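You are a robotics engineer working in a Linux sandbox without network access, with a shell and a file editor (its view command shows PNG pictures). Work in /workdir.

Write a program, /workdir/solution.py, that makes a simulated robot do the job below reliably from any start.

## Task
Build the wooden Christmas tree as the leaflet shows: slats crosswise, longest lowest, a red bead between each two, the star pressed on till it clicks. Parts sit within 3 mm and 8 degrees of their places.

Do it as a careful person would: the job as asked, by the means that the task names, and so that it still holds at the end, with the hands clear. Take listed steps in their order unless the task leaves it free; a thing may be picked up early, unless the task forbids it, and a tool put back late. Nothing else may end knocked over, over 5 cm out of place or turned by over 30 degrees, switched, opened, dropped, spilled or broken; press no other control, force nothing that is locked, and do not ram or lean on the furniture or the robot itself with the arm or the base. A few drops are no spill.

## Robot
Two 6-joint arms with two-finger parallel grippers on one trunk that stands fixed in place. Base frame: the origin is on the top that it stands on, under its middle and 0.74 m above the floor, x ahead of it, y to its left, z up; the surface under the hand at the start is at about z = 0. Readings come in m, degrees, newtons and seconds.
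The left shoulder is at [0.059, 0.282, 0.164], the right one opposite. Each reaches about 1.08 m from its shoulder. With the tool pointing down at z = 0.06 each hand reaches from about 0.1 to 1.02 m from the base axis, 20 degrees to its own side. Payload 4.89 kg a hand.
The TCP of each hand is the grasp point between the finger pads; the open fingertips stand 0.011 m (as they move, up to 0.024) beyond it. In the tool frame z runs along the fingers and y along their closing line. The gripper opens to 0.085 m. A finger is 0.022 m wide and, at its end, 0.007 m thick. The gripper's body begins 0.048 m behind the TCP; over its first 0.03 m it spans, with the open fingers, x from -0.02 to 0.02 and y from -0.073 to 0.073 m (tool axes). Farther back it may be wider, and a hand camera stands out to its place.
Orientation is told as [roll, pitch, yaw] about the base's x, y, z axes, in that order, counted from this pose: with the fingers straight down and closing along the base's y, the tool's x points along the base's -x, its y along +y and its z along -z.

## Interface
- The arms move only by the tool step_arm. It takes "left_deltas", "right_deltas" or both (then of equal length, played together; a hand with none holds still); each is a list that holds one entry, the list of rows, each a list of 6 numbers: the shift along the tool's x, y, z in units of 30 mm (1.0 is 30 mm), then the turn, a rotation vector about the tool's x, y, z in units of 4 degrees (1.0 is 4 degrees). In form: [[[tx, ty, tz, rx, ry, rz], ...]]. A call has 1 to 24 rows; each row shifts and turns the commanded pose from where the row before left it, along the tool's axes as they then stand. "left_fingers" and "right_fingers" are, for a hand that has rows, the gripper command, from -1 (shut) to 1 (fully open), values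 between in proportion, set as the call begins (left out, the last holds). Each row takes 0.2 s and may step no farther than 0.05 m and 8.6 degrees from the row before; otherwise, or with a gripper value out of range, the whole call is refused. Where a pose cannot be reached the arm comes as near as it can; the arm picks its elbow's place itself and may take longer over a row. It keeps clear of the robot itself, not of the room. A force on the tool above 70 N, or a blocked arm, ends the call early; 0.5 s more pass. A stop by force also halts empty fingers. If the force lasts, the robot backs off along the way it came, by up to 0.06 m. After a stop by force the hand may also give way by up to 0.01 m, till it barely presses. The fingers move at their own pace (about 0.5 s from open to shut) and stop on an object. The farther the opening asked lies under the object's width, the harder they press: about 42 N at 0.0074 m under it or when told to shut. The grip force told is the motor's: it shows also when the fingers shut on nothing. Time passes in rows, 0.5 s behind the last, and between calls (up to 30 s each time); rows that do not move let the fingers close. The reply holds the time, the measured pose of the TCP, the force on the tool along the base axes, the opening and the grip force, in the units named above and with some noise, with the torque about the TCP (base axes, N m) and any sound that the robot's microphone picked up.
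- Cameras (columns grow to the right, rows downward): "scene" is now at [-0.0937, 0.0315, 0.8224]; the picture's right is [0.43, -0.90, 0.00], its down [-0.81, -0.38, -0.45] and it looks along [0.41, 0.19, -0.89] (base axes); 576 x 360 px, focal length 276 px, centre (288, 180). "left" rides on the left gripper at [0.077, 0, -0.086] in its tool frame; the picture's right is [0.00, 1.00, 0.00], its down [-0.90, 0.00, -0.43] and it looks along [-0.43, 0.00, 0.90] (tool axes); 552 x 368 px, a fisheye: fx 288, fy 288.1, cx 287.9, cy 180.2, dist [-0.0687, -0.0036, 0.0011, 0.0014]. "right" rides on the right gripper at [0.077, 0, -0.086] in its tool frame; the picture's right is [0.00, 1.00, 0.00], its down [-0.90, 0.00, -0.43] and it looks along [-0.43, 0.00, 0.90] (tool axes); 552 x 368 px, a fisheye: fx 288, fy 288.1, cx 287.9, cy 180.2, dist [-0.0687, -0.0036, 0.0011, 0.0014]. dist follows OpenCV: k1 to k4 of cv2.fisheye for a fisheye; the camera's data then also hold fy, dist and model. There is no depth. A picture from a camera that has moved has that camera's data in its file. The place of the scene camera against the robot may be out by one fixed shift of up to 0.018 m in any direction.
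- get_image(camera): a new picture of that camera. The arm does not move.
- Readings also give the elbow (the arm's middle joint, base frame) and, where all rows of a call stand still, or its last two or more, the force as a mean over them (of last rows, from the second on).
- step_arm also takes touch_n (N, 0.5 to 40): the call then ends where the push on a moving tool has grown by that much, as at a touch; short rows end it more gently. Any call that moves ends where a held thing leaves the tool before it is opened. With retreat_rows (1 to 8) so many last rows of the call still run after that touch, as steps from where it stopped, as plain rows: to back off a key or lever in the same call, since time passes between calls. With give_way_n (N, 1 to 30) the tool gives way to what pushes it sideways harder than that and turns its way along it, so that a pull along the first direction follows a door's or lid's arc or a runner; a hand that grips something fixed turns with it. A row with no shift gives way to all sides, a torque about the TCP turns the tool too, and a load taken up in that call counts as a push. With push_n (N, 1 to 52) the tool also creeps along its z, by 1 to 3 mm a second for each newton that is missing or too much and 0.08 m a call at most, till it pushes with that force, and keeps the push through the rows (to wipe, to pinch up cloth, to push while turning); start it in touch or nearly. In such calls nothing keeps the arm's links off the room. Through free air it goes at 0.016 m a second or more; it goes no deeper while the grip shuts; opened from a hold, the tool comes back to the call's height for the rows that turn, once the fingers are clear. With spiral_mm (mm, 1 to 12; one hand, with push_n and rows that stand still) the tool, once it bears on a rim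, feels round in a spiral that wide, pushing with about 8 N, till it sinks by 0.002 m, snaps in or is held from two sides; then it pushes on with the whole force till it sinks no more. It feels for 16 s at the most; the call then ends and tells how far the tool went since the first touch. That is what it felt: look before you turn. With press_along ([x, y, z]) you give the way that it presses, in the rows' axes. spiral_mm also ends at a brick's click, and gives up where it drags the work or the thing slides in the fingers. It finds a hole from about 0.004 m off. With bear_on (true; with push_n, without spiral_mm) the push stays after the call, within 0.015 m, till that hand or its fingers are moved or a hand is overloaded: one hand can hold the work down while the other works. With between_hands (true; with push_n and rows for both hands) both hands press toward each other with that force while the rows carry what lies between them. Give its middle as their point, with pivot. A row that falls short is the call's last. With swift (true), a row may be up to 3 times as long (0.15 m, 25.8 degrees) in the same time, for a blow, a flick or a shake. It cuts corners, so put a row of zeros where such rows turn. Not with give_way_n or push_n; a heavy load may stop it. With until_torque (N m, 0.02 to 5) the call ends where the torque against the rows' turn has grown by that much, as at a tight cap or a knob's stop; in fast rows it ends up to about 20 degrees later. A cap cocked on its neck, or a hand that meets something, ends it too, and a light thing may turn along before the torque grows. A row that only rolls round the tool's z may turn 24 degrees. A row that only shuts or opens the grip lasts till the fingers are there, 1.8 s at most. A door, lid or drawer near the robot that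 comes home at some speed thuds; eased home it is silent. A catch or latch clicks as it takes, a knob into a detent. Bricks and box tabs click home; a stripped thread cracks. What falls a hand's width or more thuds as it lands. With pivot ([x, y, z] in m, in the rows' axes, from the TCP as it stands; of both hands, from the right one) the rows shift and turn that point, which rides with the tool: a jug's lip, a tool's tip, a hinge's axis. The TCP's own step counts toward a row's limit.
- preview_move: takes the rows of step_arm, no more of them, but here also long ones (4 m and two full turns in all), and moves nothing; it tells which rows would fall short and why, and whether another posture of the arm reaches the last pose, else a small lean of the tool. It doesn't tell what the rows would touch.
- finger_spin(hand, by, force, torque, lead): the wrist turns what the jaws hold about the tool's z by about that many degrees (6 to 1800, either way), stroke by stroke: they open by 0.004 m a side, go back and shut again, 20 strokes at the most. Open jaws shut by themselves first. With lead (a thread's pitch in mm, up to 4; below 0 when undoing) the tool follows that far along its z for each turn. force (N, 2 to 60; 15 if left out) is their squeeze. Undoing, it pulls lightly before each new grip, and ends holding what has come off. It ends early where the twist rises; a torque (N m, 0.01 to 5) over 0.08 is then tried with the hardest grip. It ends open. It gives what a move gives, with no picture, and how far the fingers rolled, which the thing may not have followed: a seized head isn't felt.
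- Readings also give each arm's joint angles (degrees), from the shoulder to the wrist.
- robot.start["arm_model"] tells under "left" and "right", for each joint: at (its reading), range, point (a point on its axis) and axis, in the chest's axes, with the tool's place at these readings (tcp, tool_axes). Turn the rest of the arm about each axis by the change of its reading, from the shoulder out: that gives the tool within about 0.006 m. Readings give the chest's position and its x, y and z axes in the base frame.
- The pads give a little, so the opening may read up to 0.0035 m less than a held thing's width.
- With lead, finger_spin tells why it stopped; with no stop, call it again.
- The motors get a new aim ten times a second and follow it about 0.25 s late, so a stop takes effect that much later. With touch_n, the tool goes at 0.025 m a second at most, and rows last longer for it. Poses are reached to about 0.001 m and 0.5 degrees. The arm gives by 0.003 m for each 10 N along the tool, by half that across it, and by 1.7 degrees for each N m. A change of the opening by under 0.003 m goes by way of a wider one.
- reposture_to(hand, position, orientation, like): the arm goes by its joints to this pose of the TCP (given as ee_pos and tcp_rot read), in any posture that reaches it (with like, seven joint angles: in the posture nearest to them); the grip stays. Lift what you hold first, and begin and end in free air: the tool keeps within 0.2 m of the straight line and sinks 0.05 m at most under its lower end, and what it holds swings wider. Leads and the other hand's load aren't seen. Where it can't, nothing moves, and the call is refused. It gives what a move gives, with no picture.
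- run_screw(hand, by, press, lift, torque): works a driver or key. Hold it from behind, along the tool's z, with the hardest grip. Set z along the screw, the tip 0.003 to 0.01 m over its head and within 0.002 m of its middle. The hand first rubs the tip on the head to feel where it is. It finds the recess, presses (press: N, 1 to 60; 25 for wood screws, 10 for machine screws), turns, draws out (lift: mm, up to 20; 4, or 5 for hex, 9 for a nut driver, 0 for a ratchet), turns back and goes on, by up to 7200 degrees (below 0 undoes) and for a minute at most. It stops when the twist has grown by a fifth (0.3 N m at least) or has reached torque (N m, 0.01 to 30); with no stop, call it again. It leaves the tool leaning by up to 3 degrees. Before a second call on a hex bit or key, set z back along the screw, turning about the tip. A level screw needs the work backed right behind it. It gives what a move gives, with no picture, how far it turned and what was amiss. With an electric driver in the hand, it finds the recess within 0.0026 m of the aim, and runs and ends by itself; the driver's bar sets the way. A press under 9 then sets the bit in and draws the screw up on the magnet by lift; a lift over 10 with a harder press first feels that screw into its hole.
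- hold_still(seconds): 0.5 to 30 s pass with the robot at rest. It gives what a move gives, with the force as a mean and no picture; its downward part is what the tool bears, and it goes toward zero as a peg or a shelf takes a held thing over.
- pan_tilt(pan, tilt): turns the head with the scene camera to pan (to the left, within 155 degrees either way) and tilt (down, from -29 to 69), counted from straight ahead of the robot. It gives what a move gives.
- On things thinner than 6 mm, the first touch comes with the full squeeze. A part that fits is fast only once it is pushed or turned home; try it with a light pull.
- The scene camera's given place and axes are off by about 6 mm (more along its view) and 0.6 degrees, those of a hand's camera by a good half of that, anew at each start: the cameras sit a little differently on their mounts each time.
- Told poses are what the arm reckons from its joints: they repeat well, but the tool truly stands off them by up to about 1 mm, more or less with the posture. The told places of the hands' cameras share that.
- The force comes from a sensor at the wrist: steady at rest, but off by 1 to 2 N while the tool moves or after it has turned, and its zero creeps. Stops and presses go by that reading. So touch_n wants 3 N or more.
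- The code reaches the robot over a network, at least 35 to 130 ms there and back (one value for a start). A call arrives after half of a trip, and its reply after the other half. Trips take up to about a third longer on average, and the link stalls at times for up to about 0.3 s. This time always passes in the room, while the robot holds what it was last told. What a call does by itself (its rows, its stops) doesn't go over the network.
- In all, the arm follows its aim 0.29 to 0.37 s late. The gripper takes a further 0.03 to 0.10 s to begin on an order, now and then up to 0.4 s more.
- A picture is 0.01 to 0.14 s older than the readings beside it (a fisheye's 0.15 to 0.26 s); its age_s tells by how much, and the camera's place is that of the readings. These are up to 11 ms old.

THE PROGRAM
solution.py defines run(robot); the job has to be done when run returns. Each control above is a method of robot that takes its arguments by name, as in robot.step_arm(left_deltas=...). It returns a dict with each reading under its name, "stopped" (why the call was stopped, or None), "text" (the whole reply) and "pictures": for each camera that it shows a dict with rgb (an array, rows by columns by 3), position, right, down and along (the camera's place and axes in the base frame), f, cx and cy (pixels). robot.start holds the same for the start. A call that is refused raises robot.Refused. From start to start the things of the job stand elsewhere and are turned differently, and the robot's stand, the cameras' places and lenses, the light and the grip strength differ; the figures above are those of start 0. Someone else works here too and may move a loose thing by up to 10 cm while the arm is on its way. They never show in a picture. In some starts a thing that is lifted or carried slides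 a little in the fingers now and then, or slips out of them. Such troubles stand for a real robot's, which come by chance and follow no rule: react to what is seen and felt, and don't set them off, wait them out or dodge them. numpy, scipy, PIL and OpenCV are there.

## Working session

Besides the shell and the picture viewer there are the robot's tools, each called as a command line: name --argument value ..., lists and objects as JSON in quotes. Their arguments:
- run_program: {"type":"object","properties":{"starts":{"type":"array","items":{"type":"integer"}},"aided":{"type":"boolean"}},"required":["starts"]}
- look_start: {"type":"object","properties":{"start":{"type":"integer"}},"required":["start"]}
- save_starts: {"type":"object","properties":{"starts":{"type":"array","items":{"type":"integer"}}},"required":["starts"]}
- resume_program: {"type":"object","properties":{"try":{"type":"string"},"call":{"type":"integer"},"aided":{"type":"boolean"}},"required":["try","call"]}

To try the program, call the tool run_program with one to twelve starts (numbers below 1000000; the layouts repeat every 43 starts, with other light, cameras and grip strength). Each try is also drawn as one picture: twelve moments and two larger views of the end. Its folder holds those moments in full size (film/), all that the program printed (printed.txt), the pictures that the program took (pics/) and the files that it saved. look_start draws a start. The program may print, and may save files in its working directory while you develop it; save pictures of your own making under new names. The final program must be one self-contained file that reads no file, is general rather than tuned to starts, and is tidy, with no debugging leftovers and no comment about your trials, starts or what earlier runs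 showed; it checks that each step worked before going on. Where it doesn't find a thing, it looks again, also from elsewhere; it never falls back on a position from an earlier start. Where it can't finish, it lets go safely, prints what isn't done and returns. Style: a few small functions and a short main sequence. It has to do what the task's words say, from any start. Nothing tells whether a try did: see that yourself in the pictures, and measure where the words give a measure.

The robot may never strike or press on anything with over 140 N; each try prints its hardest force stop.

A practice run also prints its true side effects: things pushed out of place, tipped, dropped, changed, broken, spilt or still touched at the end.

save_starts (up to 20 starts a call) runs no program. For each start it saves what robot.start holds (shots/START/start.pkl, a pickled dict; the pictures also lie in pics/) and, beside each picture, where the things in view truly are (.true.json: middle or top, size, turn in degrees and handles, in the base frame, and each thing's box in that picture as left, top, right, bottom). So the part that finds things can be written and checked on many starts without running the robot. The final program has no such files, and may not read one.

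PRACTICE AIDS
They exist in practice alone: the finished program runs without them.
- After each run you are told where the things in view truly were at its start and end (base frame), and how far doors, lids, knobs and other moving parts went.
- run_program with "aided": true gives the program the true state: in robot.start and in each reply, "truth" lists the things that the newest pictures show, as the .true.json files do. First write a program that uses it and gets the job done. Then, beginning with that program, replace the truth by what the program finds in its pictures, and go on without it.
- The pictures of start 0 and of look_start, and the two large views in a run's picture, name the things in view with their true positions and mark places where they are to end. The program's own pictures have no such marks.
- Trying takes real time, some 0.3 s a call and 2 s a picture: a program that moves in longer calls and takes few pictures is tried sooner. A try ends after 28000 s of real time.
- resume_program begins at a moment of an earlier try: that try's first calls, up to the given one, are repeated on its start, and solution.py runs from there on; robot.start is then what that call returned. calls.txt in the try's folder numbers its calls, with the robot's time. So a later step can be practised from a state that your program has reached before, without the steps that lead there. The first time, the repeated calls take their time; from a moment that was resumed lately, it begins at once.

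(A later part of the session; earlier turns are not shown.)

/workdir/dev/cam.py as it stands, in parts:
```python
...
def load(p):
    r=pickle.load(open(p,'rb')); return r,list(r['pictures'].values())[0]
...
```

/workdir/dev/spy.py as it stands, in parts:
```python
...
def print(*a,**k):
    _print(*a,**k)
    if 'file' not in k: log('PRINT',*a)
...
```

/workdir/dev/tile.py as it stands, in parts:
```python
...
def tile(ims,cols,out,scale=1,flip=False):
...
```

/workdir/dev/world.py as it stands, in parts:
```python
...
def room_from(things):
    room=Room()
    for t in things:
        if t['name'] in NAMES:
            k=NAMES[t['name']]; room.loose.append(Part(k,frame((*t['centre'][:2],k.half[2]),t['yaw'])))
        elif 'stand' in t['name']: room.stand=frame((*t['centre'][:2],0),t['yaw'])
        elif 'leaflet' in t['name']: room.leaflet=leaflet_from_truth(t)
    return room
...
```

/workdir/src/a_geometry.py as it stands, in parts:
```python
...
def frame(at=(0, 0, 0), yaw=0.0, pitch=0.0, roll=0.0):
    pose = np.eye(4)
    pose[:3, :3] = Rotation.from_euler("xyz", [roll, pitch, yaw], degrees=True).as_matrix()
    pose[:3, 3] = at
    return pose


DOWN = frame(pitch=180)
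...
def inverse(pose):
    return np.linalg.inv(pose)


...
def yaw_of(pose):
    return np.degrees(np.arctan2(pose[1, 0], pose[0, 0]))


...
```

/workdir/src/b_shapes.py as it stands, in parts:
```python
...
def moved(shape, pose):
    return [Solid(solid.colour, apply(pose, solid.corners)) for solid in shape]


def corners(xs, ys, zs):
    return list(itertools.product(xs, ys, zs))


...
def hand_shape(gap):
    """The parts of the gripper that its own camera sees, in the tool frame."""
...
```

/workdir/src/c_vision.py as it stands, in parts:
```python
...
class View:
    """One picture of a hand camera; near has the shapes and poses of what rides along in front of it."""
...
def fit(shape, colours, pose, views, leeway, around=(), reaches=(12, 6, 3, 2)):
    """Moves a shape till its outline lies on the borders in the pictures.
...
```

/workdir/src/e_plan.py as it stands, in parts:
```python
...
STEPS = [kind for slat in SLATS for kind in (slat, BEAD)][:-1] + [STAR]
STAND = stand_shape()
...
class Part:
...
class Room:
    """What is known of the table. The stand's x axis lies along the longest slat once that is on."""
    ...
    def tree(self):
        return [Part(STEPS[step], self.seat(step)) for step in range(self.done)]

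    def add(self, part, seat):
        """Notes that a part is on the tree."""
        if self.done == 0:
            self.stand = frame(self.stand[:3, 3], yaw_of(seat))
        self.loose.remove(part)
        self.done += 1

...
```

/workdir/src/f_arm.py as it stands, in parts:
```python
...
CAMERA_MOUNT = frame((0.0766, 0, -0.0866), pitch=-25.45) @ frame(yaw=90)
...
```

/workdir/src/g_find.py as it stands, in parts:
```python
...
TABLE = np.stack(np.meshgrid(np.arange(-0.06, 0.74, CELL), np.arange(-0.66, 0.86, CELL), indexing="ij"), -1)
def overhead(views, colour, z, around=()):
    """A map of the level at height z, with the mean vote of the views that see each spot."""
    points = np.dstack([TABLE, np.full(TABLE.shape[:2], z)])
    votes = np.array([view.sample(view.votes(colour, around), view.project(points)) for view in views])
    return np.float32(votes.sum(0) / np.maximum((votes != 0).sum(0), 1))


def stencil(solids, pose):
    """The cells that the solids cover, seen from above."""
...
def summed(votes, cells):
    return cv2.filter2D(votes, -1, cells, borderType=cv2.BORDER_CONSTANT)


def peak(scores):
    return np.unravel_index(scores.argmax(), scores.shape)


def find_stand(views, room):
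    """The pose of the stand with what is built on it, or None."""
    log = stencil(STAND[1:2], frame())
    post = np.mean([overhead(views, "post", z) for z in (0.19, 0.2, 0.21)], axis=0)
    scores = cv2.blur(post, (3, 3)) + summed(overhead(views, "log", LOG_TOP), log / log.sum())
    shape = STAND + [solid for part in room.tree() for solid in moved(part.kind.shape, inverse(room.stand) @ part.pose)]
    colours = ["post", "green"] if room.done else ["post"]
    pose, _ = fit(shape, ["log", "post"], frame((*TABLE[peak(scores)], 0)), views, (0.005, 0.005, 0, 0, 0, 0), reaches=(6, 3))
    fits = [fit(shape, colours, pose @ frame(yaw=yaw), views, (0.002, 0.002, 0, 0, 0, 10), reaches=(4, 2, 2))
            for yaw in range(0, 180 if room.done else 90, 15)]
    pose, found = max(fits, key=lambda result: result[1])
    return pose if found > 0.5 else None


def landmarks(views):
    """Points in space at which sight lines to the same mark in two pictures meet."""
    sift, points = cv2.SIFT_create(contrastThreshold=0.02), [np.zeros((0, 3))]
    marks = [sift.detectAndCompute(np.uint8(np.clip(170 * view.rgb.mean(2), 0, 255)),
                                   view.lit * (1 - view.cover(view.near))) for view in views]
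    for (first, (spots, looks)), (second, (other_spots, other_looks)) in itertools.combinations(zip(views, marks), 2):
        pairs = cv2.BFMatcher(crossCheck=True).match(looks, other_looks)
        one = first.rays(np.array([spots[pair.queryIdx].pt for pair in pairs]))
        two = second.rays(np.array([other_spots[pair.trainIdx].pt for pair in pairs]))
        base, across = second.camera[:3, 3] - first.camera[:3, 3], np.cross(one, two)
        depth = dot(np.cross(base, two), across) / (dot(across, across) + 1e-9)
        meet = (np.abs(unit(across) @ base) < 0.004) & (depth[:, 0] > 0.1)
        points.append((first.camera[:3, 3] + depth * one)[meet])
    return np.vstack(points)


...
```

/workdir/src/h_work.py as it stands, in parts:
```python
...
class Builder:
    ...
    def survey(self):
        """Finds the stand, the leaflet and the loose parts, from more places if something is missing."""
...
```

```bash
cd /workdir; cat dev/dbg.py dev/tile.py dev/world.py dev/p6.py dev/t4.py; ls runs; ls runs/008_start3 | head -100; grep -n -E "STEP 9|PRINT|SURVEY" runs/008_start3/log.txt | head -30
```

```text
def draw(view,shape,colours,pose,around=(),scale=2,crop=None,reach=2):
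    im=np.uint8(np.clip(view.rgb[:,:,::-1]*190,0,255)); im=cv2.resize(im,None,fx=scale,fy=scale,interpolation=cv2.INTER_CUBIC); allp=[]
    for c in colours:
        P,N=view.outline(shape,pose,c,around); px=view.project(apply(pose,P)); o=view.border(px,N,c,reach); allp.append(px)
        for p,k in zip(px,o):
            cv2.circle(im,tuple(np.int32(((p+0.5)*scale-0.5)*16)),12,(255,255,0) if abs(k)<1.2 else (255,0,255),-1,cv2.LINE_AA,4)
    if crop:
        allp=np.vstack(allp)
        c=np.int32((allp.min(0)+allp.max(0))/2*scale) if len(allp) else np.array(im.shape[1::-1])//2
        im=cv2.getRectSubPix(im,crop,(float(c[0]),float(c[1])))
    return im
MOUNT0=np.eye(4); MOUNT0[:3,:3]=Rotation.from_matrix(np.array([[0,1,0],[-0.9037,0,-0.4282],[-0.4282,0,0.9037]]).T).as_matrix(); MOUNT0[:3,3]=[0.0766,0,-0.0866]
def told(p):
    T=np.eye(4); T[:3,:3]=Rotation.from_matrix(np.array([p['right'],p['down'],p['along']]).T).as_matrix(); T[:3,3]=p['position']; return T
import sys,cv2,numpy as np
def tile(ims,cols,out,scale=1,flip=False):
    ims=[cv2.imread(i) if isinstance(i,str) else i for i in ims]
    if flip: ims=[i[::-1,::-1] for i in ims]
    h=max(i.shape[0] for i in ims); w=max(i.shape[1] for i in ims)
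    ims=[cv2.copyMakeBorder(np.ascontiguousarray(i),0,h-i.shape[0],0,w-i.shape[1],0) for i in ims]
    while len(ims)%cols: ims.append(np.zeros_like(ims[0]))
    im=np.vstack([np.hstack(ims[i:i+cols]) for i in range(0,len(ims),cols)])
    if scale!=1: im=cv2.resize(im,None,fx=scale,fy=scale,interpolation=cv2.INTER_CUBIC if scale>1 else cv2.INTER_AREA)
    cv2.imwrite(out,im)
if __name__=='__main__':
    tile(sys.argv[5:],int(sys.argv[2]),sys.argv[1],float(sys.argv[3]),int(sys.argv[4]))
import json
NAMES={'longest green slat':SLATS[0],'long green slat':SLATS[1],'middle green slat':SLATS[2],'short green slat':SLATS[3],'shortest green slat':SLATS[4],'red spacer bead':BEAD,'gold star':STAR}
def leaflet_from_truth(t):
    return frame((*t['centre'][:2],0),t['yaw'])@frame((0,-0.0965,0),roll=60)
def room_from(things):
    room=Room()
    for t in things:
        if t['name'] in NAMES:
            k=NAMES[t['name']]; room.loose.append(Part(k,frame((*t['centre'][:2],k.half[2]),t['yaw'])))
        elif 'stand' in t['name']: room.stand=frame((*t['centre'][:2],0),t['yaw'])
        elif 'leaflet' in t['name']: room.leaflet=leaflet_from_truth(t)
    return room
def things_of(s):
    T={}
    for c in ['scene','left','right']:
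        for t in json.load(open(f'/workdir/shots/{s}/pics/000_{c}.true.json'))['things']: T[(t['name'],tuple(t['centre']))]=t
    return list(T.values())
exec(open('/workdir/dev/load.py').read())
def report(parts,T):
    out=[]
    for p in parts:
        c=[q for q in T.loose if q.kind is p.kind]; q=min(c,key=lambda q:apart(q.pose,p.pose))
        out.append('%s %.1f%s%s'%(p.kind.name.split()[0],apart(q.pose,p.pose)*1000,'' if p.kind is BEAD else '/%.0f'%((yaw_of(p.pose)-yaw_of(q.pose)+90)%180-90),'' if p.upright() else ' FALLEN')+' [%.0f]'%(100*p.q))
    return ', '.join(out)
if __name__=='__main__':
  for run in [RUNS[int(k)] for k in sys.argv[1:]]:
    vs=surveys(run); T=room_from(things_of(int(run.split('start')[1]))); t=time.time(); R=Room(); R.stand=find_stand(vs,R); R.leaflet=find_leaflet(vs)
    parts=find_parts(vs,R.fixtures())
    print(run,len(parts),'%.1fs'%(time.time()-t),report(parts,T))
import sys,pickle,time; sys.path.insert(0,'dev')
for f in ['src/a_geometry.py','src/b_shapes.py','src/c_vision.py','src/d_reach.py','src/e_plan.py','dev/world.py']: exec(open(f).read())
np.set_printoptions(suppress=True,precision=3,linewidth=200)
def synth(s):
    room=room_from(things_of(s%20))
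    if s<20: return room
    rng=np.random.default_rng(s); base=np.array([0.06,0.42])
    def jit(p,a,b): return frame(p[:3,3]+np.r_[rng.normal(0,a,2),0],yaw_of(p)+rng.normal(0,b))
    for k in range(100):
        st=jit(room.stand,0.025,45)
        if np.linalg.norm(st[:2,3]-base)>0.21 and min(gap_to_blocks(placed(p.balls(),p.pose[None]),[Block(st,(0,0,0.04),0.085)])[0] for p in room.loose)>0.02: room.stand=st; break
    for p in room.loose*2:
        for k in range(30):
            q=jit(p.pose,0.018,12); b=placed(p.balls(),q[None])
            if gap_to_blocks(b,room.blocks(p))[0]>0.02 and np.linalg.norm(q[:2,3]-base)>0.135 and gap_to_blocks(b,[Block(frame((*base,0)),(0,0,1),0.1)])[0]>0: p.pose=q; break
    return room
if __name__=='__main__':
  for s in map(int,sys.argv[1:]):
    room=synth(s); t=time.time(); txt=[]
    for step in range(10):
        ps=[p for p in room.loose if p.kind is STEPS[step]]
        starts={k:parking(room,k) for k in(1,-1)}; pre=''
        plan=plan_seating(room,ps,step,starts) if ps else None
        if ps and not plan:
            r=plan_relay(room,ps,step,starts)
            if r: r.part.pose=r.target; pre='LR'[r.side<0].lower()+'>'; plan=plan_seating(room,ps,step,starts)
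        if plan:
            h=inverse(plan.part.pose)@plan.grip
            txt.append(pre+'%s%d/%d'%('LR'[plan.side<0],round(-to_polar(1,plan.grip)[4]),round(1000*np.hypot(*h[:2,3])))); room.loose.remove(plan.part)
            if step==0: room.stand=frame(room.stand[:3,3],yaw_of(plan.target))
        elif ps: txt.append('***%s%d st%s'%(ps[0].pose[:2,3],yaw_of(ps[0].pose),room.stand[:2,3])); room.loose.remove(ps[0])
        else: txt.append('?')
        room.done+=1
    print(s,' '.join('%-8s'%x for x in txt),'%.1fs'%(time.time()-t),flush=True)
002_start1
003_start1
004_start1
005_start1
006_start1
007_start0
007_start10
007_start11
007_start12
007_start2
007_start3
007_start4
007_start5
007_start6
007_start7
007_start8
007_start9
008_start3
008_start5
calls.txt
film
film.png
log.txt
pics
printed.txt
solution.py
v001_0_survey.pkl
v002_0_survey.pkl
v003_0_survey.pkl
v004_0_survey.pkl
v005_0_survey.pkl
v006_0_survey.pkl
v007_0_sight_part.pkl
v008_0_sight_part.pkl
v009_0_sight_part.pkl
v010_0_sight_part.pkl
v011_0_sight_load.pkl
v012_0_sight_load.pkl
v013_0_sits.pkl
v014_1_sight_part.pkl
v015_1_sight_part.pkl
v016_1_sight_load.pkl
v017_1_sight_load.pkl
v018_1_sits.pkl
v019_2_sight_part.pkl
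v020_2_sight_part.pkl
v021_2_sight_load.pkl
v022_2_sight_load.pkl
v023_2_sits.pkl
v024_3_sight_part.pkl
v025_3_sight_part.pkl
v026_3_sight_load.pkl
v027_3_sight_load.pkl
v028_3_sits.pkl
v029_4_sight_part.pkl
v030_4_sight_part.pkl
v031_4_sight_load.pkl
v032_4_sight_load.pkl
v033_4_sits.pkl
v034_5_sight_part.pkl
v035_5_sight_part.pkl
v036_5_sight_load.pkl
v037_5_sight_load.pkl
v038_5_sits.pkl
v039_6_sight_part.pkl
v040_6_sight_part.pkl
v041_6_sight_load.pkl
v042_6_sight_load.pkl
v043_6_sits.pkl
v044_7_sight_part.pkl
v045_7_sight_part.pkl
v046_7_sight_load.pkl
v047_7_sight_load.pkl
v048_7_sits.pkl
v049_8_sight_part.pkl
v050_8_sight_part.pkl
v051_8_sight_load.pkl
v052_8_sight_load.pkl
v053_8_sits.pkl
v054_9_sight_part.pkl
v055_9_sight_part.pkl
v056_9_sight_load.pkl
v057_9_sight_load.pkl
v058_9_sight_load.pkl
v059_9_sight_load.pkl
v060_9_sight_load.pkl
v061_9_sight_load.pkl
v062_9_sight_load.pkl
v063_9_survey.pkl
v064_9_survey.pkl
v065_9_survey.pkl
v066_9_survey.pkl
v067_9_survey.pkl
v068_9_survey.pkl
v069_9_survey.pkl
v070_9_survey.pkl
v071_9_survey.pkl
v072_9_survey.pkl
v073_9_survey.pkl
v074_9_survey.pkl
v075_9_survey.pkl
v076_9_survey.pkl
v077_9_survey.pkl
v078_9_survey.pkl
v079_9_survey.pkl
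v080_9_survey.pkl
v081_9_survey.pkl
v082_9_survey.pkl
v083_9_survey.pkl
v084_9_survey.pkl
v085_9_survey.pkl
v086_9_survey.pkl
v087_9_survey.pkl
v088_9_survey.pkl
v089_9_survey.pkl
v090_9_survey.pkl
v091_9_survey.pkl
v092_9_survey.pkl
v093_9_survey.pkl
20:SURVEY 7s stand [395.5 154.7] -13 leaflet [519.7 391.8] bead [413. -33.  10.] 0; bead [357. -11.  10.] 0; bead [351. -68.  10.] 0; bead [289. -14.  10.] 0; star [ 254. -189.   40.] 45; shortest slat [ 337. -262.    6.] 178; longest slat [465. 404.   6.] 85; short slat [516. -32.   6.] 102; middle slat [348. 402.   6.] 71; long slat [177. 342.   6.] 91
280:STEP 9 star right  polar [ 23.6 269.5 124.   21.5   0.    0. ] grip [-0.  0.  6.]
340:PRINT Setback: the star did not go on the post.
387:PRINT Setback: the stand is not to be seen.
426:PRINT Setback: the stand is not to be seen.
465:PRINT Setback: the stand is not to be seen.
504:PRINT Setback: the stand is not to be seen.
543:PRINT Setback: the stand is not to be seen.
582:PRINT Setback: the stand is not to be seen.
621:PRINT Setback: the stand is not to be seen.
660:PRINT Setback: the stand is not to be seen.
699:PRINT Setback: the stand is not to be seen.
738:PRINT Setback: the stand is not to be seen.
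777:PRINT Setback: the stand is not to be seen.
816:PRINT Setback: the stand is not to be seen.
855:PRINT Setback: the stand is not to be seen.
894:PRINT Setback: the stand is not to be seen.
933:PRINT Setback: the stand is not to be seen.
972:PRINT Setback: the stand is not to be seen.
1011:PRINT Setback: the stand is not to be seen.
1050:PRINT Setback: the stand is not to be seen.
1089:PRINT Setback: the stand is not to be seen.
1128:PRINT Setback: the stand is not to be seen.
1167:PRINT Setback: the stand is not to be seen.
1206:PRINT Setback: the stand is not to be seen.
1245:PRINT Setback: the stand is not to be seen.
1284:PRINT Setback: the stand is not to be seen.
1323:PRINT Setback: the stand is not to be seen.
1326:PRINT Not on the tree: star.
```

```bash
cd /workdir; sed -n 280,342p runs/008_start3/log.txt | cut -c1-260
```

```text
STEP 9 star right  polar [ 23.6 269.5 124.   21.5   0.    0. ] grip [-0.  0.  6.]
  #200 509s r travel n=24 fingers=-0.2 p[ 316.1 -107.7  318.3] r[ 0 -3 29] F[-0.5  0.1 -1.2] g33.9  
  #201 513s r travel n=14 fingers=-0.2 p[ 252.7 -189.3  156. ] r[ 0  0 45] F[-1.3 -0.3 -1.3] g33.9  
  #202 picture v054 sight_part
     FIT lying star [ 1.9  0.4  0.   0.   0.  -1.1] q0.78 ERR [0.6 0.1 0. ] yaw -0.0 tilt 0.0/0
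  #203 519s r fetch n=23 touch_n=6 p[ 254.8 -187.    45.8] r[ 0  0 44] F[0.2 0.7 0.4] g33.9  
  #204 picture v055 sight_part
     FIT lying star [-0.   0.4  0.   0.   0.   0.3] q0.90 ERR [0.3 0.4 0. ] yaw 0.3 tilt 0.0/0
  #205 521s r set_fingers n=3 fingers=-1 p[ 254.8 -187.    45.7] r[ 0  0 44] F[0.3 0.7 0.5] g12.0  
  #206 523s r fetch n=8  p[ 254.7 -187.1  155.4] r[ 0  0 44] F[-0.5  0.4 -0.7] g12.0  
  #207 529s r travel n=24  p[384.6 103.8 295.8] r[  0   0 -13] F[ 1.1 -0.7  1.3] g12.0  
  #208 picture v056 sight_load
     FIT held [-0.3 -0.1 -0.9 -0.   0.2  0. ] q0.96 ERR [ 1.4 -0.2 -1.1] yaw 0.4 tilt 0.0/0
  #209 532s r travel n=9  p[406.2 202.5 295.8] r[  0   0 -13] F[ 0.6 -0.5  1.3] g12.0  
  #210 picture v057 sight_load
     FIT held [-0.2 -0.2  0.  -0.1 -0.   0. ] q0.69 ERR [ 0.7 -0.6 -1. ] yaw 0.4 tilt 0.3/0
     FIT sight_post [-0.5 -0.  -0.2  0.   0.   0.2] q0.87 ERR [-0.6 -0. ] yaw 0.7 tilt 0.0/0
  #211 534s r mount n=8  p[395.4 153.9 277.8] r[  0   0 -12] F[ 1.  -0.4  1.1] g12.0  
  #212 539s r click_on n=18 touch_n=4 p[395.8 154.1 261.6] r[  0   0 -13] F[ 0.6 -0.6  3.2] g12.0  {'heard': 'snap'}
  #213 542s r press n=12 push_n=15 p[395.8 154.2 261.5] r[  0   0 -12] F[-0.6 -1.  14.5] g12.0  
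     TEXT 
  #214 545s r press n=12 push_n=30 p[395.8 154.2 261.5] r[  0   0 -12] F[-2.1 -3.1 28.9] g12.0  
     TEXT 
  #215 548s r press n=12 push_n=45 p[395.6 154.1 258. ] r[  0  -1 -13] F[-1.  -3.6 45. ] g12.0  
     TEXT 
  #216 551s r mount n=6  p[395.4 154.4 313.8] r[  0   0 -12] F[ 0.4  0.7 -0.1] g12.0  {'heard': 'pop'}
  #217 552s r travel n=3  p[384.1 105.  296.3] r[  0   0 -12] F[ 0.   0.1 -0.2] g12.0  
  #218 picture v058 sight_load
     FIT held [ 0.8  0.1  0.8  0.  -0.4 -0. ] q0.75 ERR [ 1.4 -0.2 -3.7] yaw 0.0 tilt 0.6/0
  #219 555s r travel n=9  p[405.7 203.2 296.8] r[  0   0 -12] F[ 0.1 -0.1 -0.4] g12.0  
  #220 picture v059 sight_load
     FIT held [-0.1 -0.1  0.5 -0.   0.2  0. ] q0.79 ERR [ 0.9 -0.1 -3.7] yaw 0.5 tilt 0.3/1
     FIT sight_post [-0.4 -0.2 -0.3  0.   0.  -0.2] q0.90 ERR [-0.  -0.1] yaw 0.4 tilt 0.0/0
  #221 558s r mount n=8  p[394.6 153.9 276.1] r[  0   0 -12] F[ 0.2  0.1 -0.1] g12.0  
  #222 559s r settle n=2  p[393.6 154.1 276. ] r[  0   0 -12] F[ 0.5  0.2 -0.8] g12.0  
  #223 562s r click_on n=17 touch_n=4 p[394.4 153.9 267.8] r[  0   0 -12] F[2.7 0.9 0.3] g12.0  12 (right hand): TOUCH now lies on the row's line, as far along as the tool got 
  #224 565s r press n=12 push_n=15 p[395.3 154.  258. ] r[  0  -1 -12] F[ 3.8 -0.1 15.3] g12.0  {'heard': 'snap'}
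     TEXT heard: snap
  #225 568s r press n=12 push_n=30 p[395.3 154.1 258. ] r[  0  -1 -13] F[ 2.3 -1.6 29.7] g12.0  
     TEXT 
  #226 572s r press n=12 push_n=45 p[395.3 154.1 257.9] r[  0  -1 -12] F[ 0.6 -4.  46.4] g12.0  
     TEXT 
  #227 574s r mount n=6  p[394.1 154.6 312.9] r[  0   0 -12] F[ 0.1 -0.1  0.3] g12.0  {'heard': 'pop'}
  #228 575s r travel n=3  p[383.  105.3 295. ] r[  0   0 -12] F[-0.4  0.9  0. ] g12.0  
  #229 picture v060 sight_load
     FIT held [ 0.   0.1  0.2  0.   0.3 -0. ] q0.93 ERR [ 1.2  0.1 -3.3] yaw -0.5 tilt 0.3/1
  #230 578s r travel n=9  p[404.4 203.2 295.3] r[  0   0 -12] F[0.3 0.6 0. ] g12.0  
  #231 picture v061 sight_load
     FIT held [-0.  -0.1  0.1 -0.   0.1  0. ] q0.77 ERR [ 1.5 -0.1 -2.9] yaw -0.5 tilt 0.5/1
     FIT sight_post [-1.6 -0.2 -0.2  0.   0.   0.6] q0.70 ERR [-0.6  0.1] yaw 0.0 tilt 0.0/0
  #232 581s r mount n=8  p[392.9 154.2 276.3] r[  0   0 -12] F[-0.7  0.6  0.3] g12.0  
  #233 582s r settle n=2  p[391.8 154.4 276.5] r[  0   0 -12] F[-0.4  0.4  0. ] g12.0  
  #234 585s r click_on n=18 touch_n=4 p[393.2 154.1 266.7] r[  0  -1 -12] F[ 1.2 -0.5 -0.2] g12.0  12 (right hand): TOUCH now lies on the row's line, as far along as the tool got 
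  #235 588s r press n=12 push_n=15 p[393.7 154.2 257.9] r[  0  -1 -12] F[ 5.4 -4.2 15.9] g12.0  {'heard': 'snap'}
     TEXT heard: snap
  #236 592s r press n=12 push_n=30 p[393.6 154.3 257.9] r[  0  -1 -12] F[ 3.8 -5.6 30.4] g12.0  
     TEXT 
  #237 595s r press n=12 push_n=45 p[393.6 154.4 257.8] r[  0  -1 -12] F[ 2.4 -7.2 45. ] g12.0  
     TEXT 
  #238 597s r mount n=6  p[392.4 154.6 313.2] r[  0   0 -12] F[0.2 0.1 0. ] g12.0  {'heard': 'pop'}
PRINT Setback: the star did not go on the post.
  #239 603s r travel n=24  p[ 281.  -160.7  177.3] r[ 0  0 38] F[-0.3  0.5 -1.5] g12.0  
  #240 604s r travel n=3  p[ 254.2 -188.4  159.9] r[ 0  0 44] F[-0.7  1.  -1.4] g12.0  
```

```bash
cd /workdir; sed -n 1,75p runs/008_start3/log.txt | cut -c1-220
```

```text
  #1 1s r rise n=2  p[ 533.3 -173.5  400. ] r[0 0 0] F[-0.5  0.3 -0.3] g85.1  
  #2 3s l rise n=5  p[629.5 327.6 400.7] r[0 0 0] F[-0.2  0.3 -0.1] g85.1  
  #3 8s l travel n=21  p[478.9 316.7 772.3] r[  0 -60   4] F[-2.5  0.7  2.5] g85.1  
  #4 11s r travel n=9  p[ 380. -250.  400.] r[ 0 10  0] F[-0.3 -0.8  0.8] g85.1  
  #5 picture v001 survey
     FIT calibrate [-3.1 -0.1  6.5  0.1 -0.2 -0.1] q0.87 
  #6 14s r travel n=9  p[ 319.9 -100.7  399.8] r[ 0 10  0] F[-0.3 -0.4  0.2] g85.1  
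  #7 picture v002 survey
  #8 16s r travel n=10  p[360.   60.  400.4] r[ 0 10 15] F[-0.6 -0.7 -0.5] g85.1  
  #9 picture v003 survey
  #10 23s r travel n=24  p[ 488.  -186.6  599.8] r[  0 -34   6] F[ 0.7  2.3 -2. ] g85.1  
  #11 27s r travel n=14  p[ 470.2 -285.3  772.6] r[  0 -60   0] F[ 0.6  3.6 -2.6] g85.1  
  #12 32s l travel n=24  p[420.4 199.9 399.9] r[ 0  0 25] F[ 0.2 -0.4  1. ] g85.1  
  #13 picture v004 survey
     FIT calibrate [ 0.6 -1.3 -1.7  0.  -0.  -0.1] q0.59 
  #14 35s l travel n=8  p[330.6 259.7 399.6] r[ 0 10 15] F[ 1.1 -0.6 -0.3] g85.1  
  #15 picture v005 survey
  #16 38s l travel n=9  p[359.7 420.5 400.3] r[ 0 10  0] F[ 0.7 -0.3 -0.5] g85.1  
  #17 picture v006 survey
SURVEY 7s stand [395.5 154.7] -13 leaflet [519.7 391.8] bead [413. -33.  10.] 0; bead [357. -11.  10.] 0; bead [351. -68.  10.] 0; bead [289. -14.  10.] 0; star [ 254. -189.   40.] 45; shortest slat [ 337. -262.    6.] 1
STEP 0 longest slat left  polar [ -3.6 403.3  73.2  89.2 -30.   -0. ] grip [-22.    0.   21.1]
  #18 50s l travel n=24 fingers=0.11 p[486.  343.3 181.1] r[  0 -20  64] F[ 0.6 -0.5  2.3] g47.3  
  #19 52s l travel n=8 fingers=0.11 p[460.1 327.1 123.2] r[  0 -30  86] F[ 1.2 -1.2  2.9] g47.3  
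  #20 picture v007 sight_part
     FIT lying longest slat [ 2.1 -2.5  0.   0.   0.  -0.1] q0.93 ERR [ 0.8 -0.4 -0.5] yaw -0.5 tilt 0.0/0
  #21 58s l fetch n=23 touch_n=6 p[465.7 384.2  29. ] r[  0 -30  86] F[ 0.1 -0.6  0.1] g47.3  
  #22 picture v008 sight_part
     FIT lying longest slat [ 2.9  0.6  0.   0.   0.  -0.7] q0.07 ERR [ -6.6 -77.5  -0.5] yaw -0.2 tilt 0.0/0
     FIT lying longest slat [-16.8   1.2   0.    0.    0.   -0.2] q0.34 ERR [ 0.3 -1.6 -0.5] yaw -0.2 tilt 0.0/0
  #23 62s l fetch n=8  p[462.1 328.9 123.8] r[  0 -30  85] F[ 0.1 -0.2 -1. ] g47.3  
STEP 0 longest slat left  polar [  8.1 386.4  73.2  76.7 -30.    0. ] grip [-22.    0.   21.1]
  #24 64s l travel n=5 fingers=0.11 p[467.  407.8 122.6] r[  0 -30  85] F[-0.4 -1.  -0.2] g47.3  
  #25 picture v009 sight_part
     FIT lying longest slat [ 1.5 -0.3  0.   0.   0.   0. ] q0.94 ERR [ 0.7 -0.2 -0.5] yaw -0.2 tilt 0.0/0
  #26 69s l fetch n=23 touch_n=6 p[472.6 464.5  28.3] r[  0 -30  85] F[-0.1 -0.5 -0.1] g47.3  
  #27 picture v010 sight_part
     FIT lying longest slat [ 0.7  0.6  0.   0.   0.  -0. ] q0.95 ERR [ 0.2  0.5 -0.5] yaw -0.2 tilt 0.0/0
  #28 71s l set_fingers n=3 fingers=-1 p[472.5 464.4  28.3] r[  0 -30  85] F[-0.2 -0.3  0.2] g36.1  
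  #29 74s l fetch n=8  p[467.3 410.2 123.8] r[  0 -30  85] F[-0.1  0.4 -1.3] g36.1  
  #30 79s l travel n=24  p[363.2 111.  319.7] r[  0 -30 -13] F[-2.1  2.3 -2.1] g36.1  
  #31 81s l travel n=2  p[363.6 111.  277.8] r[  0 -30 -13] F[-2.   2.1 -1.3] g36.1  
  #32 picture v011 sight_load
     FIT held [ 0.3  0.1 -1.1  0.   0.2  0.1] q0.91 ERR [ 0.4  0.2 -0.4] yaw -0.7 tilt 0.3/0
  #33 84s l travel n=14  p[385.4 207.2 277.6] r[  0 -30 -13] F[-2.   1.8 -1.8] g36.1  
  #34 picture v012 sight_load
     FIT held [-0.  0.  0.  0.  0.  0.] q0.93 ERR [ 0.1  0.3 -0.6] yaw 0.1 tilt 0.3/0
     FIT sight_post [ 0.2  1.5 -0.2  0.   0.   1.3] q0.88 ERR [0.  0.1] yaw 0.3 tilt 0.0/0
  #35 87s l mount n=8  p[374.2 160.3 259.3] r[  0 -30 -12] F[-2.5  1.9 -2. ] g36.1  
  #36 92s l lower n=21 touch_n=9 p[374.1 160.4 234.8] r[  0 -31 -12] F[3.8 0.  1.2] g36.1  
  #37 98s l lower n=24 touch_n=10 p[374.9 160.2 119.2] r[  0 -30 -12] F[ 0.1  0.  -0.6] g36.1  
  #38 100s l lower n=4 touch_n=10 p[375.1 160.3  99.5] r[  0 -30 -12] F[ 0.1  0.4 -0.5] g36.1  
  #39 102s l lower n=12 touch_n=4 p[375.1 160.2  94.4] r[  0 -30 -12] F[-0.1 -0.5  0.5] g36.1  9 (left hand): TOUCH now lies on the row's line, as far along as the tool got 
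     LOWERED True [ 1.  -0.4 -0. ]
  #40 104s l set_fingers n=3 fingers=0.11 p[375.1 160.2  94.4] r[  0 -30 -12] F[-0.5 -0.4 -0.2] g47.3  
  #41 picture v013 sits
     FIT sits [ 1.1 -0.2 -0.1 -0.   0.4 -0.2] q0.99 ERR [ 0.1 -0.3 -0.8] yaw 0.1 tilt 0.4/0
  #42 107s l mount n=13  p[374.8 160.2 278.5] r[  0 -30 -12] F[-0.2 -0.6 -0.9] g47.3  
STEP 1 bead right  polar [ 43.3 278.6  48.5   1.7 -40.   -0. ] grip [-7.8 -7.8 16.6]
  #43 113s l travel n=21  p[471.4 286.  772.9] r[  0 -60   0] F[-1.3 -0.4  0.9] g47.3  
  #44 118s r travel n=24 fingers=0.035 p[320.9 -49.  226.6] r[  0 -43  39] F[-0.3  2.9 -2. ] g44.5  
  #45 120s r travel n=4 fingers=0.035 p[280.2 -21.1 137.4] r[  0 -40  45] F[ 0.   2.3 -2.4] g44.5  
  #46 picture v014 sight_part
     FIT lying bead [0.6 0.7 0.  0.  0.  0. ] q0.86 ERR [ 0.3  0.1 -0.5] yaw 0.0 tilt 0.0/0
  #47 126s r fetch n=23 touch_n=6 p[281.6 -19.7  28.3] r[  0 -40  45] F[-0.3  0.7  0.2] g44.5  
  #48 picture v015 sight_part
     FIT lying bead [1.1 1.7 0.  0.  0.  0. ] q0.87 ERR [ 1.4  1.8 -0.5] yaw 0.0 tilt 0.0/0
  #49 127s r fetch n=1 touch_n=6 p[282.4 -18.8  27. ] r[  0 -40  45] F[-0.2 -0.2 -0.4] g44.5  
  #50 129s r set_fingers n=3 fingers=-1 p[282.4 -18.8  26.9] r[  0 -40  45] F[ 0.  -0.4 -0.4] g30.8  
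  #51 132s r fetch n=8  p[282.7 -18.2 136.5] r[  0 -40  45] F[ 0.3  0.1 -0.4] g30.8  
  #52 134s r travel n=8  p[425.8 114.9 276.6] r[  0 -40  48] F[-0.3 -0.6 -0.8] g30.8  
  #53 picture v016 sight_load
     FIT held [ 0.1  0.2  0.1  0.4 -0.4 -0. ] q0.88 ERR [ 1.2  1.3 -0.8] yaw 0.0 tilt 0.7/0
  #54 138s r travel n=12  p[350.8 180.4 277.2] r[  0 -40  48] F[ 0.3 -0.7 -0.3] g30.8  
  #55 picture v017 sight_load
     FIT held [-0.  -0.1  0.   0.2 -0.2 -0. ] q0.87 ERR [ 1.2  0.8 -0.2] yaw 0.0 tilt 0.9/0
```

```bash
cd /workdir; grep -n -B6 -A2 "slipped" runs/008_start5/log.txt | cut -c1-330 | head -60; grep -n SURVEY runs/008_start5/log.txt | head -4 | cut -c1-400; grep -rn -i -E "left the tool|slip" runs/00[2-6]*/printed.txt runs/00[2-6]*/log.txt 2>/dev/null | cut -c1-300 | head
```

```text
141-  #104 picture v028 sight_part
142-     FIT lying middle slat [1.8 0.3 0.  0.  0.  0.3] q0.76 ERR [-0.8  2.  -0.5] yaw -0.3 tilt 0.0/0
143-  #105 265s r fetch n=2 touch_n=6 p[372.2 390.9  27.5] r[  0 -30 107] F[-0.2  0.1 -0.3] g47.2  
144-  #106 267s r set_fingers n=3 fingers=-1 p[372.4 391.   27.6] r[  0 -30 108] F[0.1 0.2 0.1] g36.0  
145-  #107 269s r fetch n=8  p[372.3 391.9 137.5] r[  0 -30 108] F[-0.1  0.3 -0.8] g36.0  
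146-  #108 272s r travel n=24  p[370.9 364.8 320.4] r[  0 -30  91] F[-0.3 -0.4  0. ] g0.0  12 (right hand): the held thing left the tool; the commanded pose is now the measured one {'heard': 'thud'}
147:PRINT Setback: the middle slat slipped out of the fingers.
148-  #109 278s r travel n=24  p[488.  -75.  355.3] r[ 0 -5 35] F[2.3 0.  0.8] g0.0  
149-  #110 282s r travel n=15  p[ 380.7 -249.6  399.9] r[ 0 10  0] F[ 4.  -0.7  0.8] g0.0  
--
254-  #188 picture v051 sight_part
255-     FIT lying bead [0.9 1.6 0.  0.  0.  0. ] q0.90 ERR [ 0.9  1.4 -0.5] yaw 0.0 tilt 0.0/0
256-  #189 471s r fetch n=2 touch_n=6 p[ 322.6 -129.5   28. ] r[  0 -20  30] F[-0.3  0.1  0. ] g44.4  
257-  #190 473s r set_fingers n=3 fingers=-1 p[ 322.5 -129.5   27.8] r[  0 -20  30] F[0.1 0.2 0.1] g32.8  
258-  #191 475s r fetch n=8  p[ 290.  -148.8  131.6] r[  0 -20  30] F[ 0.  -0.1 -0.5] g32.8  
259-  #192 479s r travel n=14  p[359.9  77.2 274.7] r[  0 -20  50] F[-1.   0.7 -0.3] g0.0  14 (right hand): the held thing left the tool; the commanded pose is now the measured one {'heard': 'thud'}
260:PRINT Setback: the bead slipped out of the fingers.
261-  #193 484s r travel n=21  p[ 379.  -249.9  399.6] r[ 0 10  0] F[1.8 0.5 0.3] g0.0  
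262-  #194 486s r set_fingers n=3 fingers=1 p[ 379.1 -250.   399.5] r[ 0 10  0] F[ 2.2  0.3 -0.2] g85.2  
20:SURVEY 7s stand [329.6 126.3] 8 leaflet [528.3 394.2] bead [186.  71.  10.] 0; bead [ 330. -126.   10.] 0; longest slat [471. 355.   6.] 92; middle slat [371. 399.   6.] 107; bead [359. -37.  10.] 0; bead [425. -27.  10.] 0; star [219. -80.  40.] 60; short slat [498.  15.   6.] 72; long slat [214. 347.   6.] 127; shortest slat [ 509. -178.    6.] 20
165:SURVEY 10s stand [327.9 125.4] 6 leaflet [528.7 377.7] star [219. -80.  40.] 61; bead [ 330. -127.   10.] 0; bead [411. -96.  10.] 0; middle slat [370. 401.   6.] 106; short slat [498.  15.   6.] 72; shortest slat [ 509. -179.    6.] 20
276:SURVEY 12s stand [327.9 125.2] 6 leaflet [530.  391.7] star [219. -80.  40.] 61; bead [598. 121.  10.] 0; shortest slat [ 509. -179.    6.] 20
runs/006_start1/printed.txt:384:    478.6 l n=24 {} pos [0.4273, -0.016, 0.3206] rot [-0.3, -20.4, -63.0] F [-0.6, -1.3, 0.2] M [0.11, -0.08, 0.08] gap 0.0 gf 19.2 stopped in row 21 (left hand): the held thing left the tool; the commanded pose is now the measured one {"left joints allow a turn about
runs/006_start1/printed.txt:418:stopped in row 21 (left hand): the held thing left the tool; the commanded pose is now the measured one
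```

```bash
cd /workdir; cat > dev/load.py <<'EOF'
import sys,glob,pickle,time,os; sys.path.insert(0,'/workdir/dev')
for f in sorted(glob.glob('/workdir/src/[a-y]_*.py'))+['/workdir/dev/world.py','/workdir/dev/dbg.py']: exec(compile(open(f).read(),f,'exec'))
from tile import tile
np.set_printoptions(suppress=True,precision=2,linewidth=200)
KINDS={k.name:k for k in STEPS}
def raw(run,n): return pickle.load(open(glob.glob(f'/workdir/runs/{run}/v{n:03d}*.pkl')[0],'rb'))
def tcp(d): return frame(d['pos'],*d['rot'][::-1])@DOWN
def calib(pics,gap,white):
    hs=moved(hand_shape(round(gap,4)),inverse(CAMERA_MOUNT))
    T,q=fit(hs,['pad'],np.eye(4),[View(p,np.eye(4),[],white) for p in pics],[.002]*3+[.3]*3,reaches=(20,10,5,3,2))
    return CAMERA_MOUNT@inverse(T)
_c={}
def cams(run):
    if run not in _c:
        ds=[pickle.load(open(f,'rb')) for f in sorted(glob.glob(f'/workdir/runs/{run}/v*survey.pkl'))[:6]]; r={}
        for h in('left','right'):
            P=[d for d in ds if d['hand']==h]
            if P[-1].get('mount') is not None: r[h]=(P[-1]['mount'],P[-1]['white']); continue
            w=np.median(P[0]['picture']['rgb'][30:220,120:440].reshape(-1,3),axis=0); r[h]=(calib([p['picture'] for p in P[:2]],P[0]['gap'],w),w)
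        _c[run]=r
    return _c[run]
def view(run,n):
    d=raw(run,n); m,w=(d['mount'],d['white']) if d.get('mount') is not None else cams(run)[d['hand']]
    v=View(d['picture'],tcp(d)@m,[(hand_shape(round(d['gap'],4)),tcp(d))],w); v.d=d; return v
def surveys(run,first=1,count=6): return [view(run,n) for n in range(first,first+count)]
def room_of(v):
    r=Room(); d=v.d; r.stand=d.get('stand'); r.leaflet=d.get('leaflet'); r.done=d.get('done',0); r.loose=[Part(KINDS[n],p) for n,p in d.get('loose',[])]; return r
def truth_things(vs): return list({(t['name'],tuple(np.round(t['centre'],3))):t for v in vs for t in v.d['truth']}.values())
def truth_room(vs): return room_from(truth_things(vs))
def picture(v): return v.d['picture']['rgb'][:,:,::-1]
RUNS=[f'007_start{s}' for s in [0,2,3,4,5,6,7,8,9,10,11,12]]+['006_start1']
EOF
ls runs/008_start5 | grep survey | head -32 | tr '\n' ' '
cat > /tmp/a.py <<'EOF'
exec(open('/workdir/dev/load.py').read())
vs=surveys('008_start3',63)
tile([picture(v) for v in vs],3,'/tmp/o.png',0.8)
for t in truth_things(vs): print(t)
EOF
OMP_NUM_THREADS=1 python /tmp/a.py | cut -c1-250
```

```text
v001_0_survey.pkl v002_0_survey.pkl v003_0_survey.pkl v004_0_survey.pkl v005_0_survey.pkl v006_0_survey.pkl v029_4_survey.pkl v030_4_survey.pkl v031_4_survey.pkl v032_4_survey.pkl v033_4_survey.pkl v034_4_survey.pkl v052_7_survey.pkl v053_7_survey.pkl v054_7_survey.pkl v055_7_survey.pkl v056_7_survey.pkl v057_7_survey.pkl v077_9_survey.pkl v078_9_survey.pkl v079_9_survey.pkl v080_9_survey.pkl v081_9_survey.pkl v082_9_survey.pkl v083_9_survey.pkl v084_9_survey.pkl v085_9_survey.pkl v086_9_survey.pkl v087_9_survey.pkl v088_9_survey.pkl v089_9_survey.pkl v090_9_survey.pkl {'name': 'log tree stand', 'centre': [0.392, 0.155, 0.114], 'size': [0.164, 0.164, 0.228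], 'yaw': -102.0, 'tilt': 0, 'foot_top_z': [0.0, 0.228]}
{'name': 'longest green slat', 'centre': [0.392, 0.154, 0.073], 'size': [0.24, 0.036, 0.013], 'yaw': 168.0, 'tilt': 0, 'foot_top_z': [0.066, 0.079]}
{'name': 'red spacer bead', 'centre': [0.391, 0.154, 0.089], 'size': [0.033, 0.033, 0.021], 'yaw': -74.0, 'tilt': 0, 'foot_top_z': [0.079, 0.1]}
{'name': 'long green slat', 'centre': [0.392, 0.154, 0.106], 'size': [0.2, 0.036, 0.013], 'yaw': 75.0, 'tilt': 0, 'foot_top_z': [0.1, 0.113]}
{'name': 'red spacer bead', 'centre': [0.391, 0.155, 0.157], 'size': [0.033, 0.033, 0.021], 'yaw': -68.0, 'tilt': 0, 'foot_top_z': [0.147, 0.168]}
{'name': 'middle green slat', 'centre': [0.391, 0.154, 0.14], 'size': [0.165, 0.036, 0.013], 'yaw': -12.0, 'tilt': 0, 'foot_top_z': [0.134, 0.147]}
{'name': 'red spacer bead', 'centre': [0.391, 0.155, 0.191], 'size': [0.033, 0.033, 0.021], 'yaw': -85.0, 'tilt': 0, 'foot_top_z': [0.18, 0.201]}
{'name': 'short green slat', 'centre': [0.392, 0.154, 0.174], 'size': [0.13, 0.036, 0.013], 'yaw': 78.0, 'tilt': 0, 'foot_top_z': [0.167, 0.18]}
{'name': 'red spacer bead', 'centre': [0.392, 0.154, 0.123], 'size': [0.033, 0.033, 0.021], 'yaw': -83.0, 'tilt': 0, 'foot_top_z': [0.113, 0.134]}
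{'name': 'shortest green slat', 'centre': [0.392, 0.155, 0.208], 'size': [0.095, 0.036, 0.013], 'yaw': 168.0, 'tilt': 0, 'foot_top_z': [0.201, 0.214]}
{'name': 'gold star', 'centre': [0.253, -0.189, 0.04], 'size': [0.065, 0.028, 0.08], 'yaw': -136.0, 'tilt': 0, 'foot_top_z': [0.0, 0.08]}
{'name': 'slat tree leaflet', 'centre': [0.619, 0.385, 0.133], 'size': [0.42, 0.193, 0.265], 'yaw': -94.0, 'tilt': 0, 'foot_top_z': [0.0, 0.265]}
```

View /tmp/o.png

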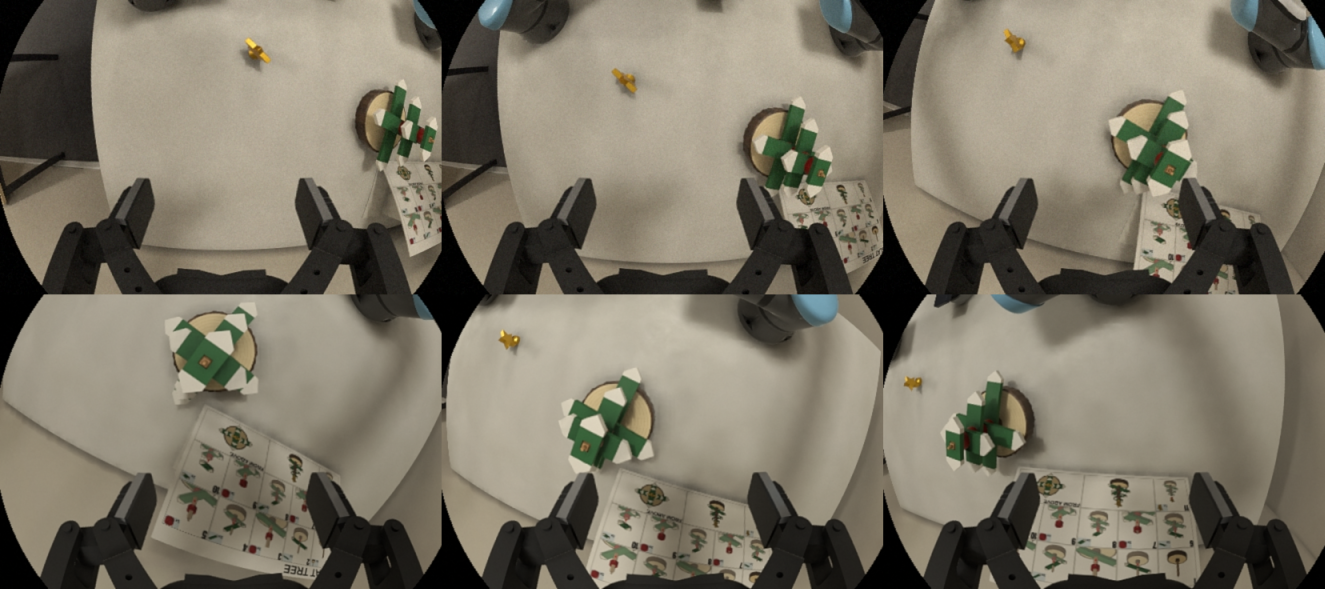

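```bash
cd /workdir; python - <<'EOF'
import re
p='src/g_find.py'; s=open(p).read()
a=s.index('def find_stand'); b=s.index('def landmarks')
s=s[:a]+'''def find_stand(views, room):
    """The pose of the stand with what is built on it, or None."""
    shape = room.tree_shape()
    post = cv2.blur(np.mean([overhead(views, "post", z) for z in (0.19, 0.2, 0.21)], axis=0), (3, 3))
    tops = {solid: overhead(views, solid.colour, solid.corners[:, 2].max())
            for solid in shape if solid.colour in ("log", "green")}
    guesses = []
    for yaw in range(0, 180 if room.done else 90, 15):
        stencils = {solid: stencil([solid], frame(yaw=yaw)) for solid in tops}
        scores = post + sum(summed(tops[solid], cells / cells.sum()) for solid, cells in stencils.items())
        guesses.append((scores.max(), frame((*TABLE[peak(scores)], 0), yaw)))
    if room.done:
        guesses = [max(guesses, key=lambda guess: guess[0])]
    colours = {"post"} | {solid.colour for solid in tops}
    fits = [fit(shape, colours, pose, views, (0.005, 0.005, 0, 0, 0, 10), reaches=(6, 3, 2, 2)) for _, pose in guesses]
    pose, found = max(fits, key=lambda result: result[1])
    return pose if found > 0.4 else None


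'''+s[b:]
open(p,'w').write(s)
p='src/e_plan.py'; s=open(p).read()
s=s.replace('''    def add(self, part, seat):''','''    def tree_shape(self):
        """The stand and what is built on it, in the stand's frame."""
        return STAND + [solid for part in self.tree() for solid in moved(part.kind.shape, inverse(self.stand) @ part.pose)]

    def add(self, part, seat):''')
open(p,'w').write(s)
EOF
cat > dev/p8.py <<'EOF'
exec(open('/workdir/dev/load.py').read())
_fit=fit; Q=[]
def fit(*a,**k):
    r=_fit(*a,**k); Q.append(round(float(r[1]),2)); return r
cases=[(r,1) for r in RUNS]+[('008_start3',1),('008_start3',63),('008_start5',1),('008_start5',29),('008_start5',52),('008_start5',77)]
for run,n in cases[int(sys.argv[1])::2]:
    vs=surveys(run,n); R=room_of(vs[0]); T=[t for t in truth_things(vs) if 'stand' in t['name']][0]
    for k in (3,6):
        Q.clear(); t=time.time(); p=find_stand(vs[:k],R)
        print(run,R.done,k,'%.1fs'%(time.time()-t),None if p is None else ((p[:2,3]-T['centre'][:2])*1000,round((yaw_of(p)-T['yaw']+45)%90-45,1)),Q,flush=True)
EOF
export OMP_NUM_THREADS=1; python dev/p8.py 0 > /tmp/o0 & python dev/p8.py 1 > /tmp/o1; wait; cat /tmp/o0 /tmp/o1
```

```text
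007_start2 0 3 1.1s (array([-0.24,  3.59]), np.float64(-1.3)) [0.69, 0.74, 0.76, 0.73, 0.67, 0.67]
007_start2 0 6 2.0s (array([ 0.68, -0.64]), np.float64(1.0)) [0.62, 0.69, 0.71, 0.67, 0.61, 0.59]
007_start4 0 3 1.1s (array([0.62, 0.5 ]), np.float64(3.4)) [0.64, 0.66, 0.63, 0.66, 0.7, 0.69]
007_start4 0 6 2.2s (array([ 0.08, -0.84]), np.float64(1.5)) [0.53, 0.52, 0.53, 0.54, 0.59, 0.56]
007_start6 0 3 1.1s (array([0.35, 3.23]), np.float64(-12.2)) [0.79, 0.79, 0.78, 0.73, 0.74, 0.74]
007_start6 0 6 2.2s (array([-1.19,  1.04]), np.float64(-17.0)) [0.57, 0.57, 0.57, 0.57, 0.54, 0.58]
007_start8 0 3 1.2s (array([-2.19,  2.69]), np.float64(0.4)) [0.62, 0.58, 0.57, 0.57, 0.58, 0.61]
007_start8 0 6 2.2s (array([-1.67,  2.45]), np.float64(-7.3)) [0.51, 0.51, 0.49, 0.49, 0.5, 0.52]
007_start10 0 3 1.2s (array([0.27, 1.68]), np.float64(-4.2)) [0.57, 0.58, 0.51, 0.49, 0.54, 0.55]
007_start10 0 6 2.2s (array([-0.27, -1.84]), np.float64(-13.5)) [0.66, 0.64, 0.6, 0.61, 0.61, 0.62]
007_start12 0 3 1.2s (array([-0.27,  0.3 ]), np.float64(-6.6)) [0.5, 0.43, 0.39, 0.41, 0.47, 0.52]
007_start12 0 6 2.2s (array([0.2 , 1.09]), np.float64(-3.2)) [0.47, 0.45, 0.46, 0.47, 0.5, 0.53]
008_start3 0 3 1.1s (array([1.03, 0.9 ]), np.float64(-2.3)) [0.69, 0.66, 0.66, 0.68, 0.69, 0.74]
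008_start3 0 6 2.2s (array([-0.62, -1.56]), np.float64(-4.7)) [0.54, 0.52, 0.54, 0.55, 0.56, 0.59]
008_start5 0 3 1.1s (array([-0.11, -0.39]), np.float64(-5.0)) [0.74, 0.73, 0.71, 0.72, 0.73, 0.69]
008_start5 0 6 2.2s (array([ 0.53, -0.09]), np.float64(8.8)) [0.63, 0.64, 0.58, 0.61, 0.6, 0.63]
008_start5 7 3 1.2s (array([ 0.36, -0.86]), np.float64(0.2)) [0.77]
008_start5 7 6 2.0s (array([0.92, 0.35]), np.float64(0.3)) [0.7]Traceback (most recent call last):
  File "/workdir/dev/p8.py", line 7, in <module>
    vs=surveys(run,n); R=room_of(vs[0]); T=[t for t in truth_things(vs) if 'stand' in t['name']][0]
  File "<string>", line 25, in surveys
  File "<string>", line 23, in view
  File "<string>", line 6, in raw
IndexError: list index out of range
```

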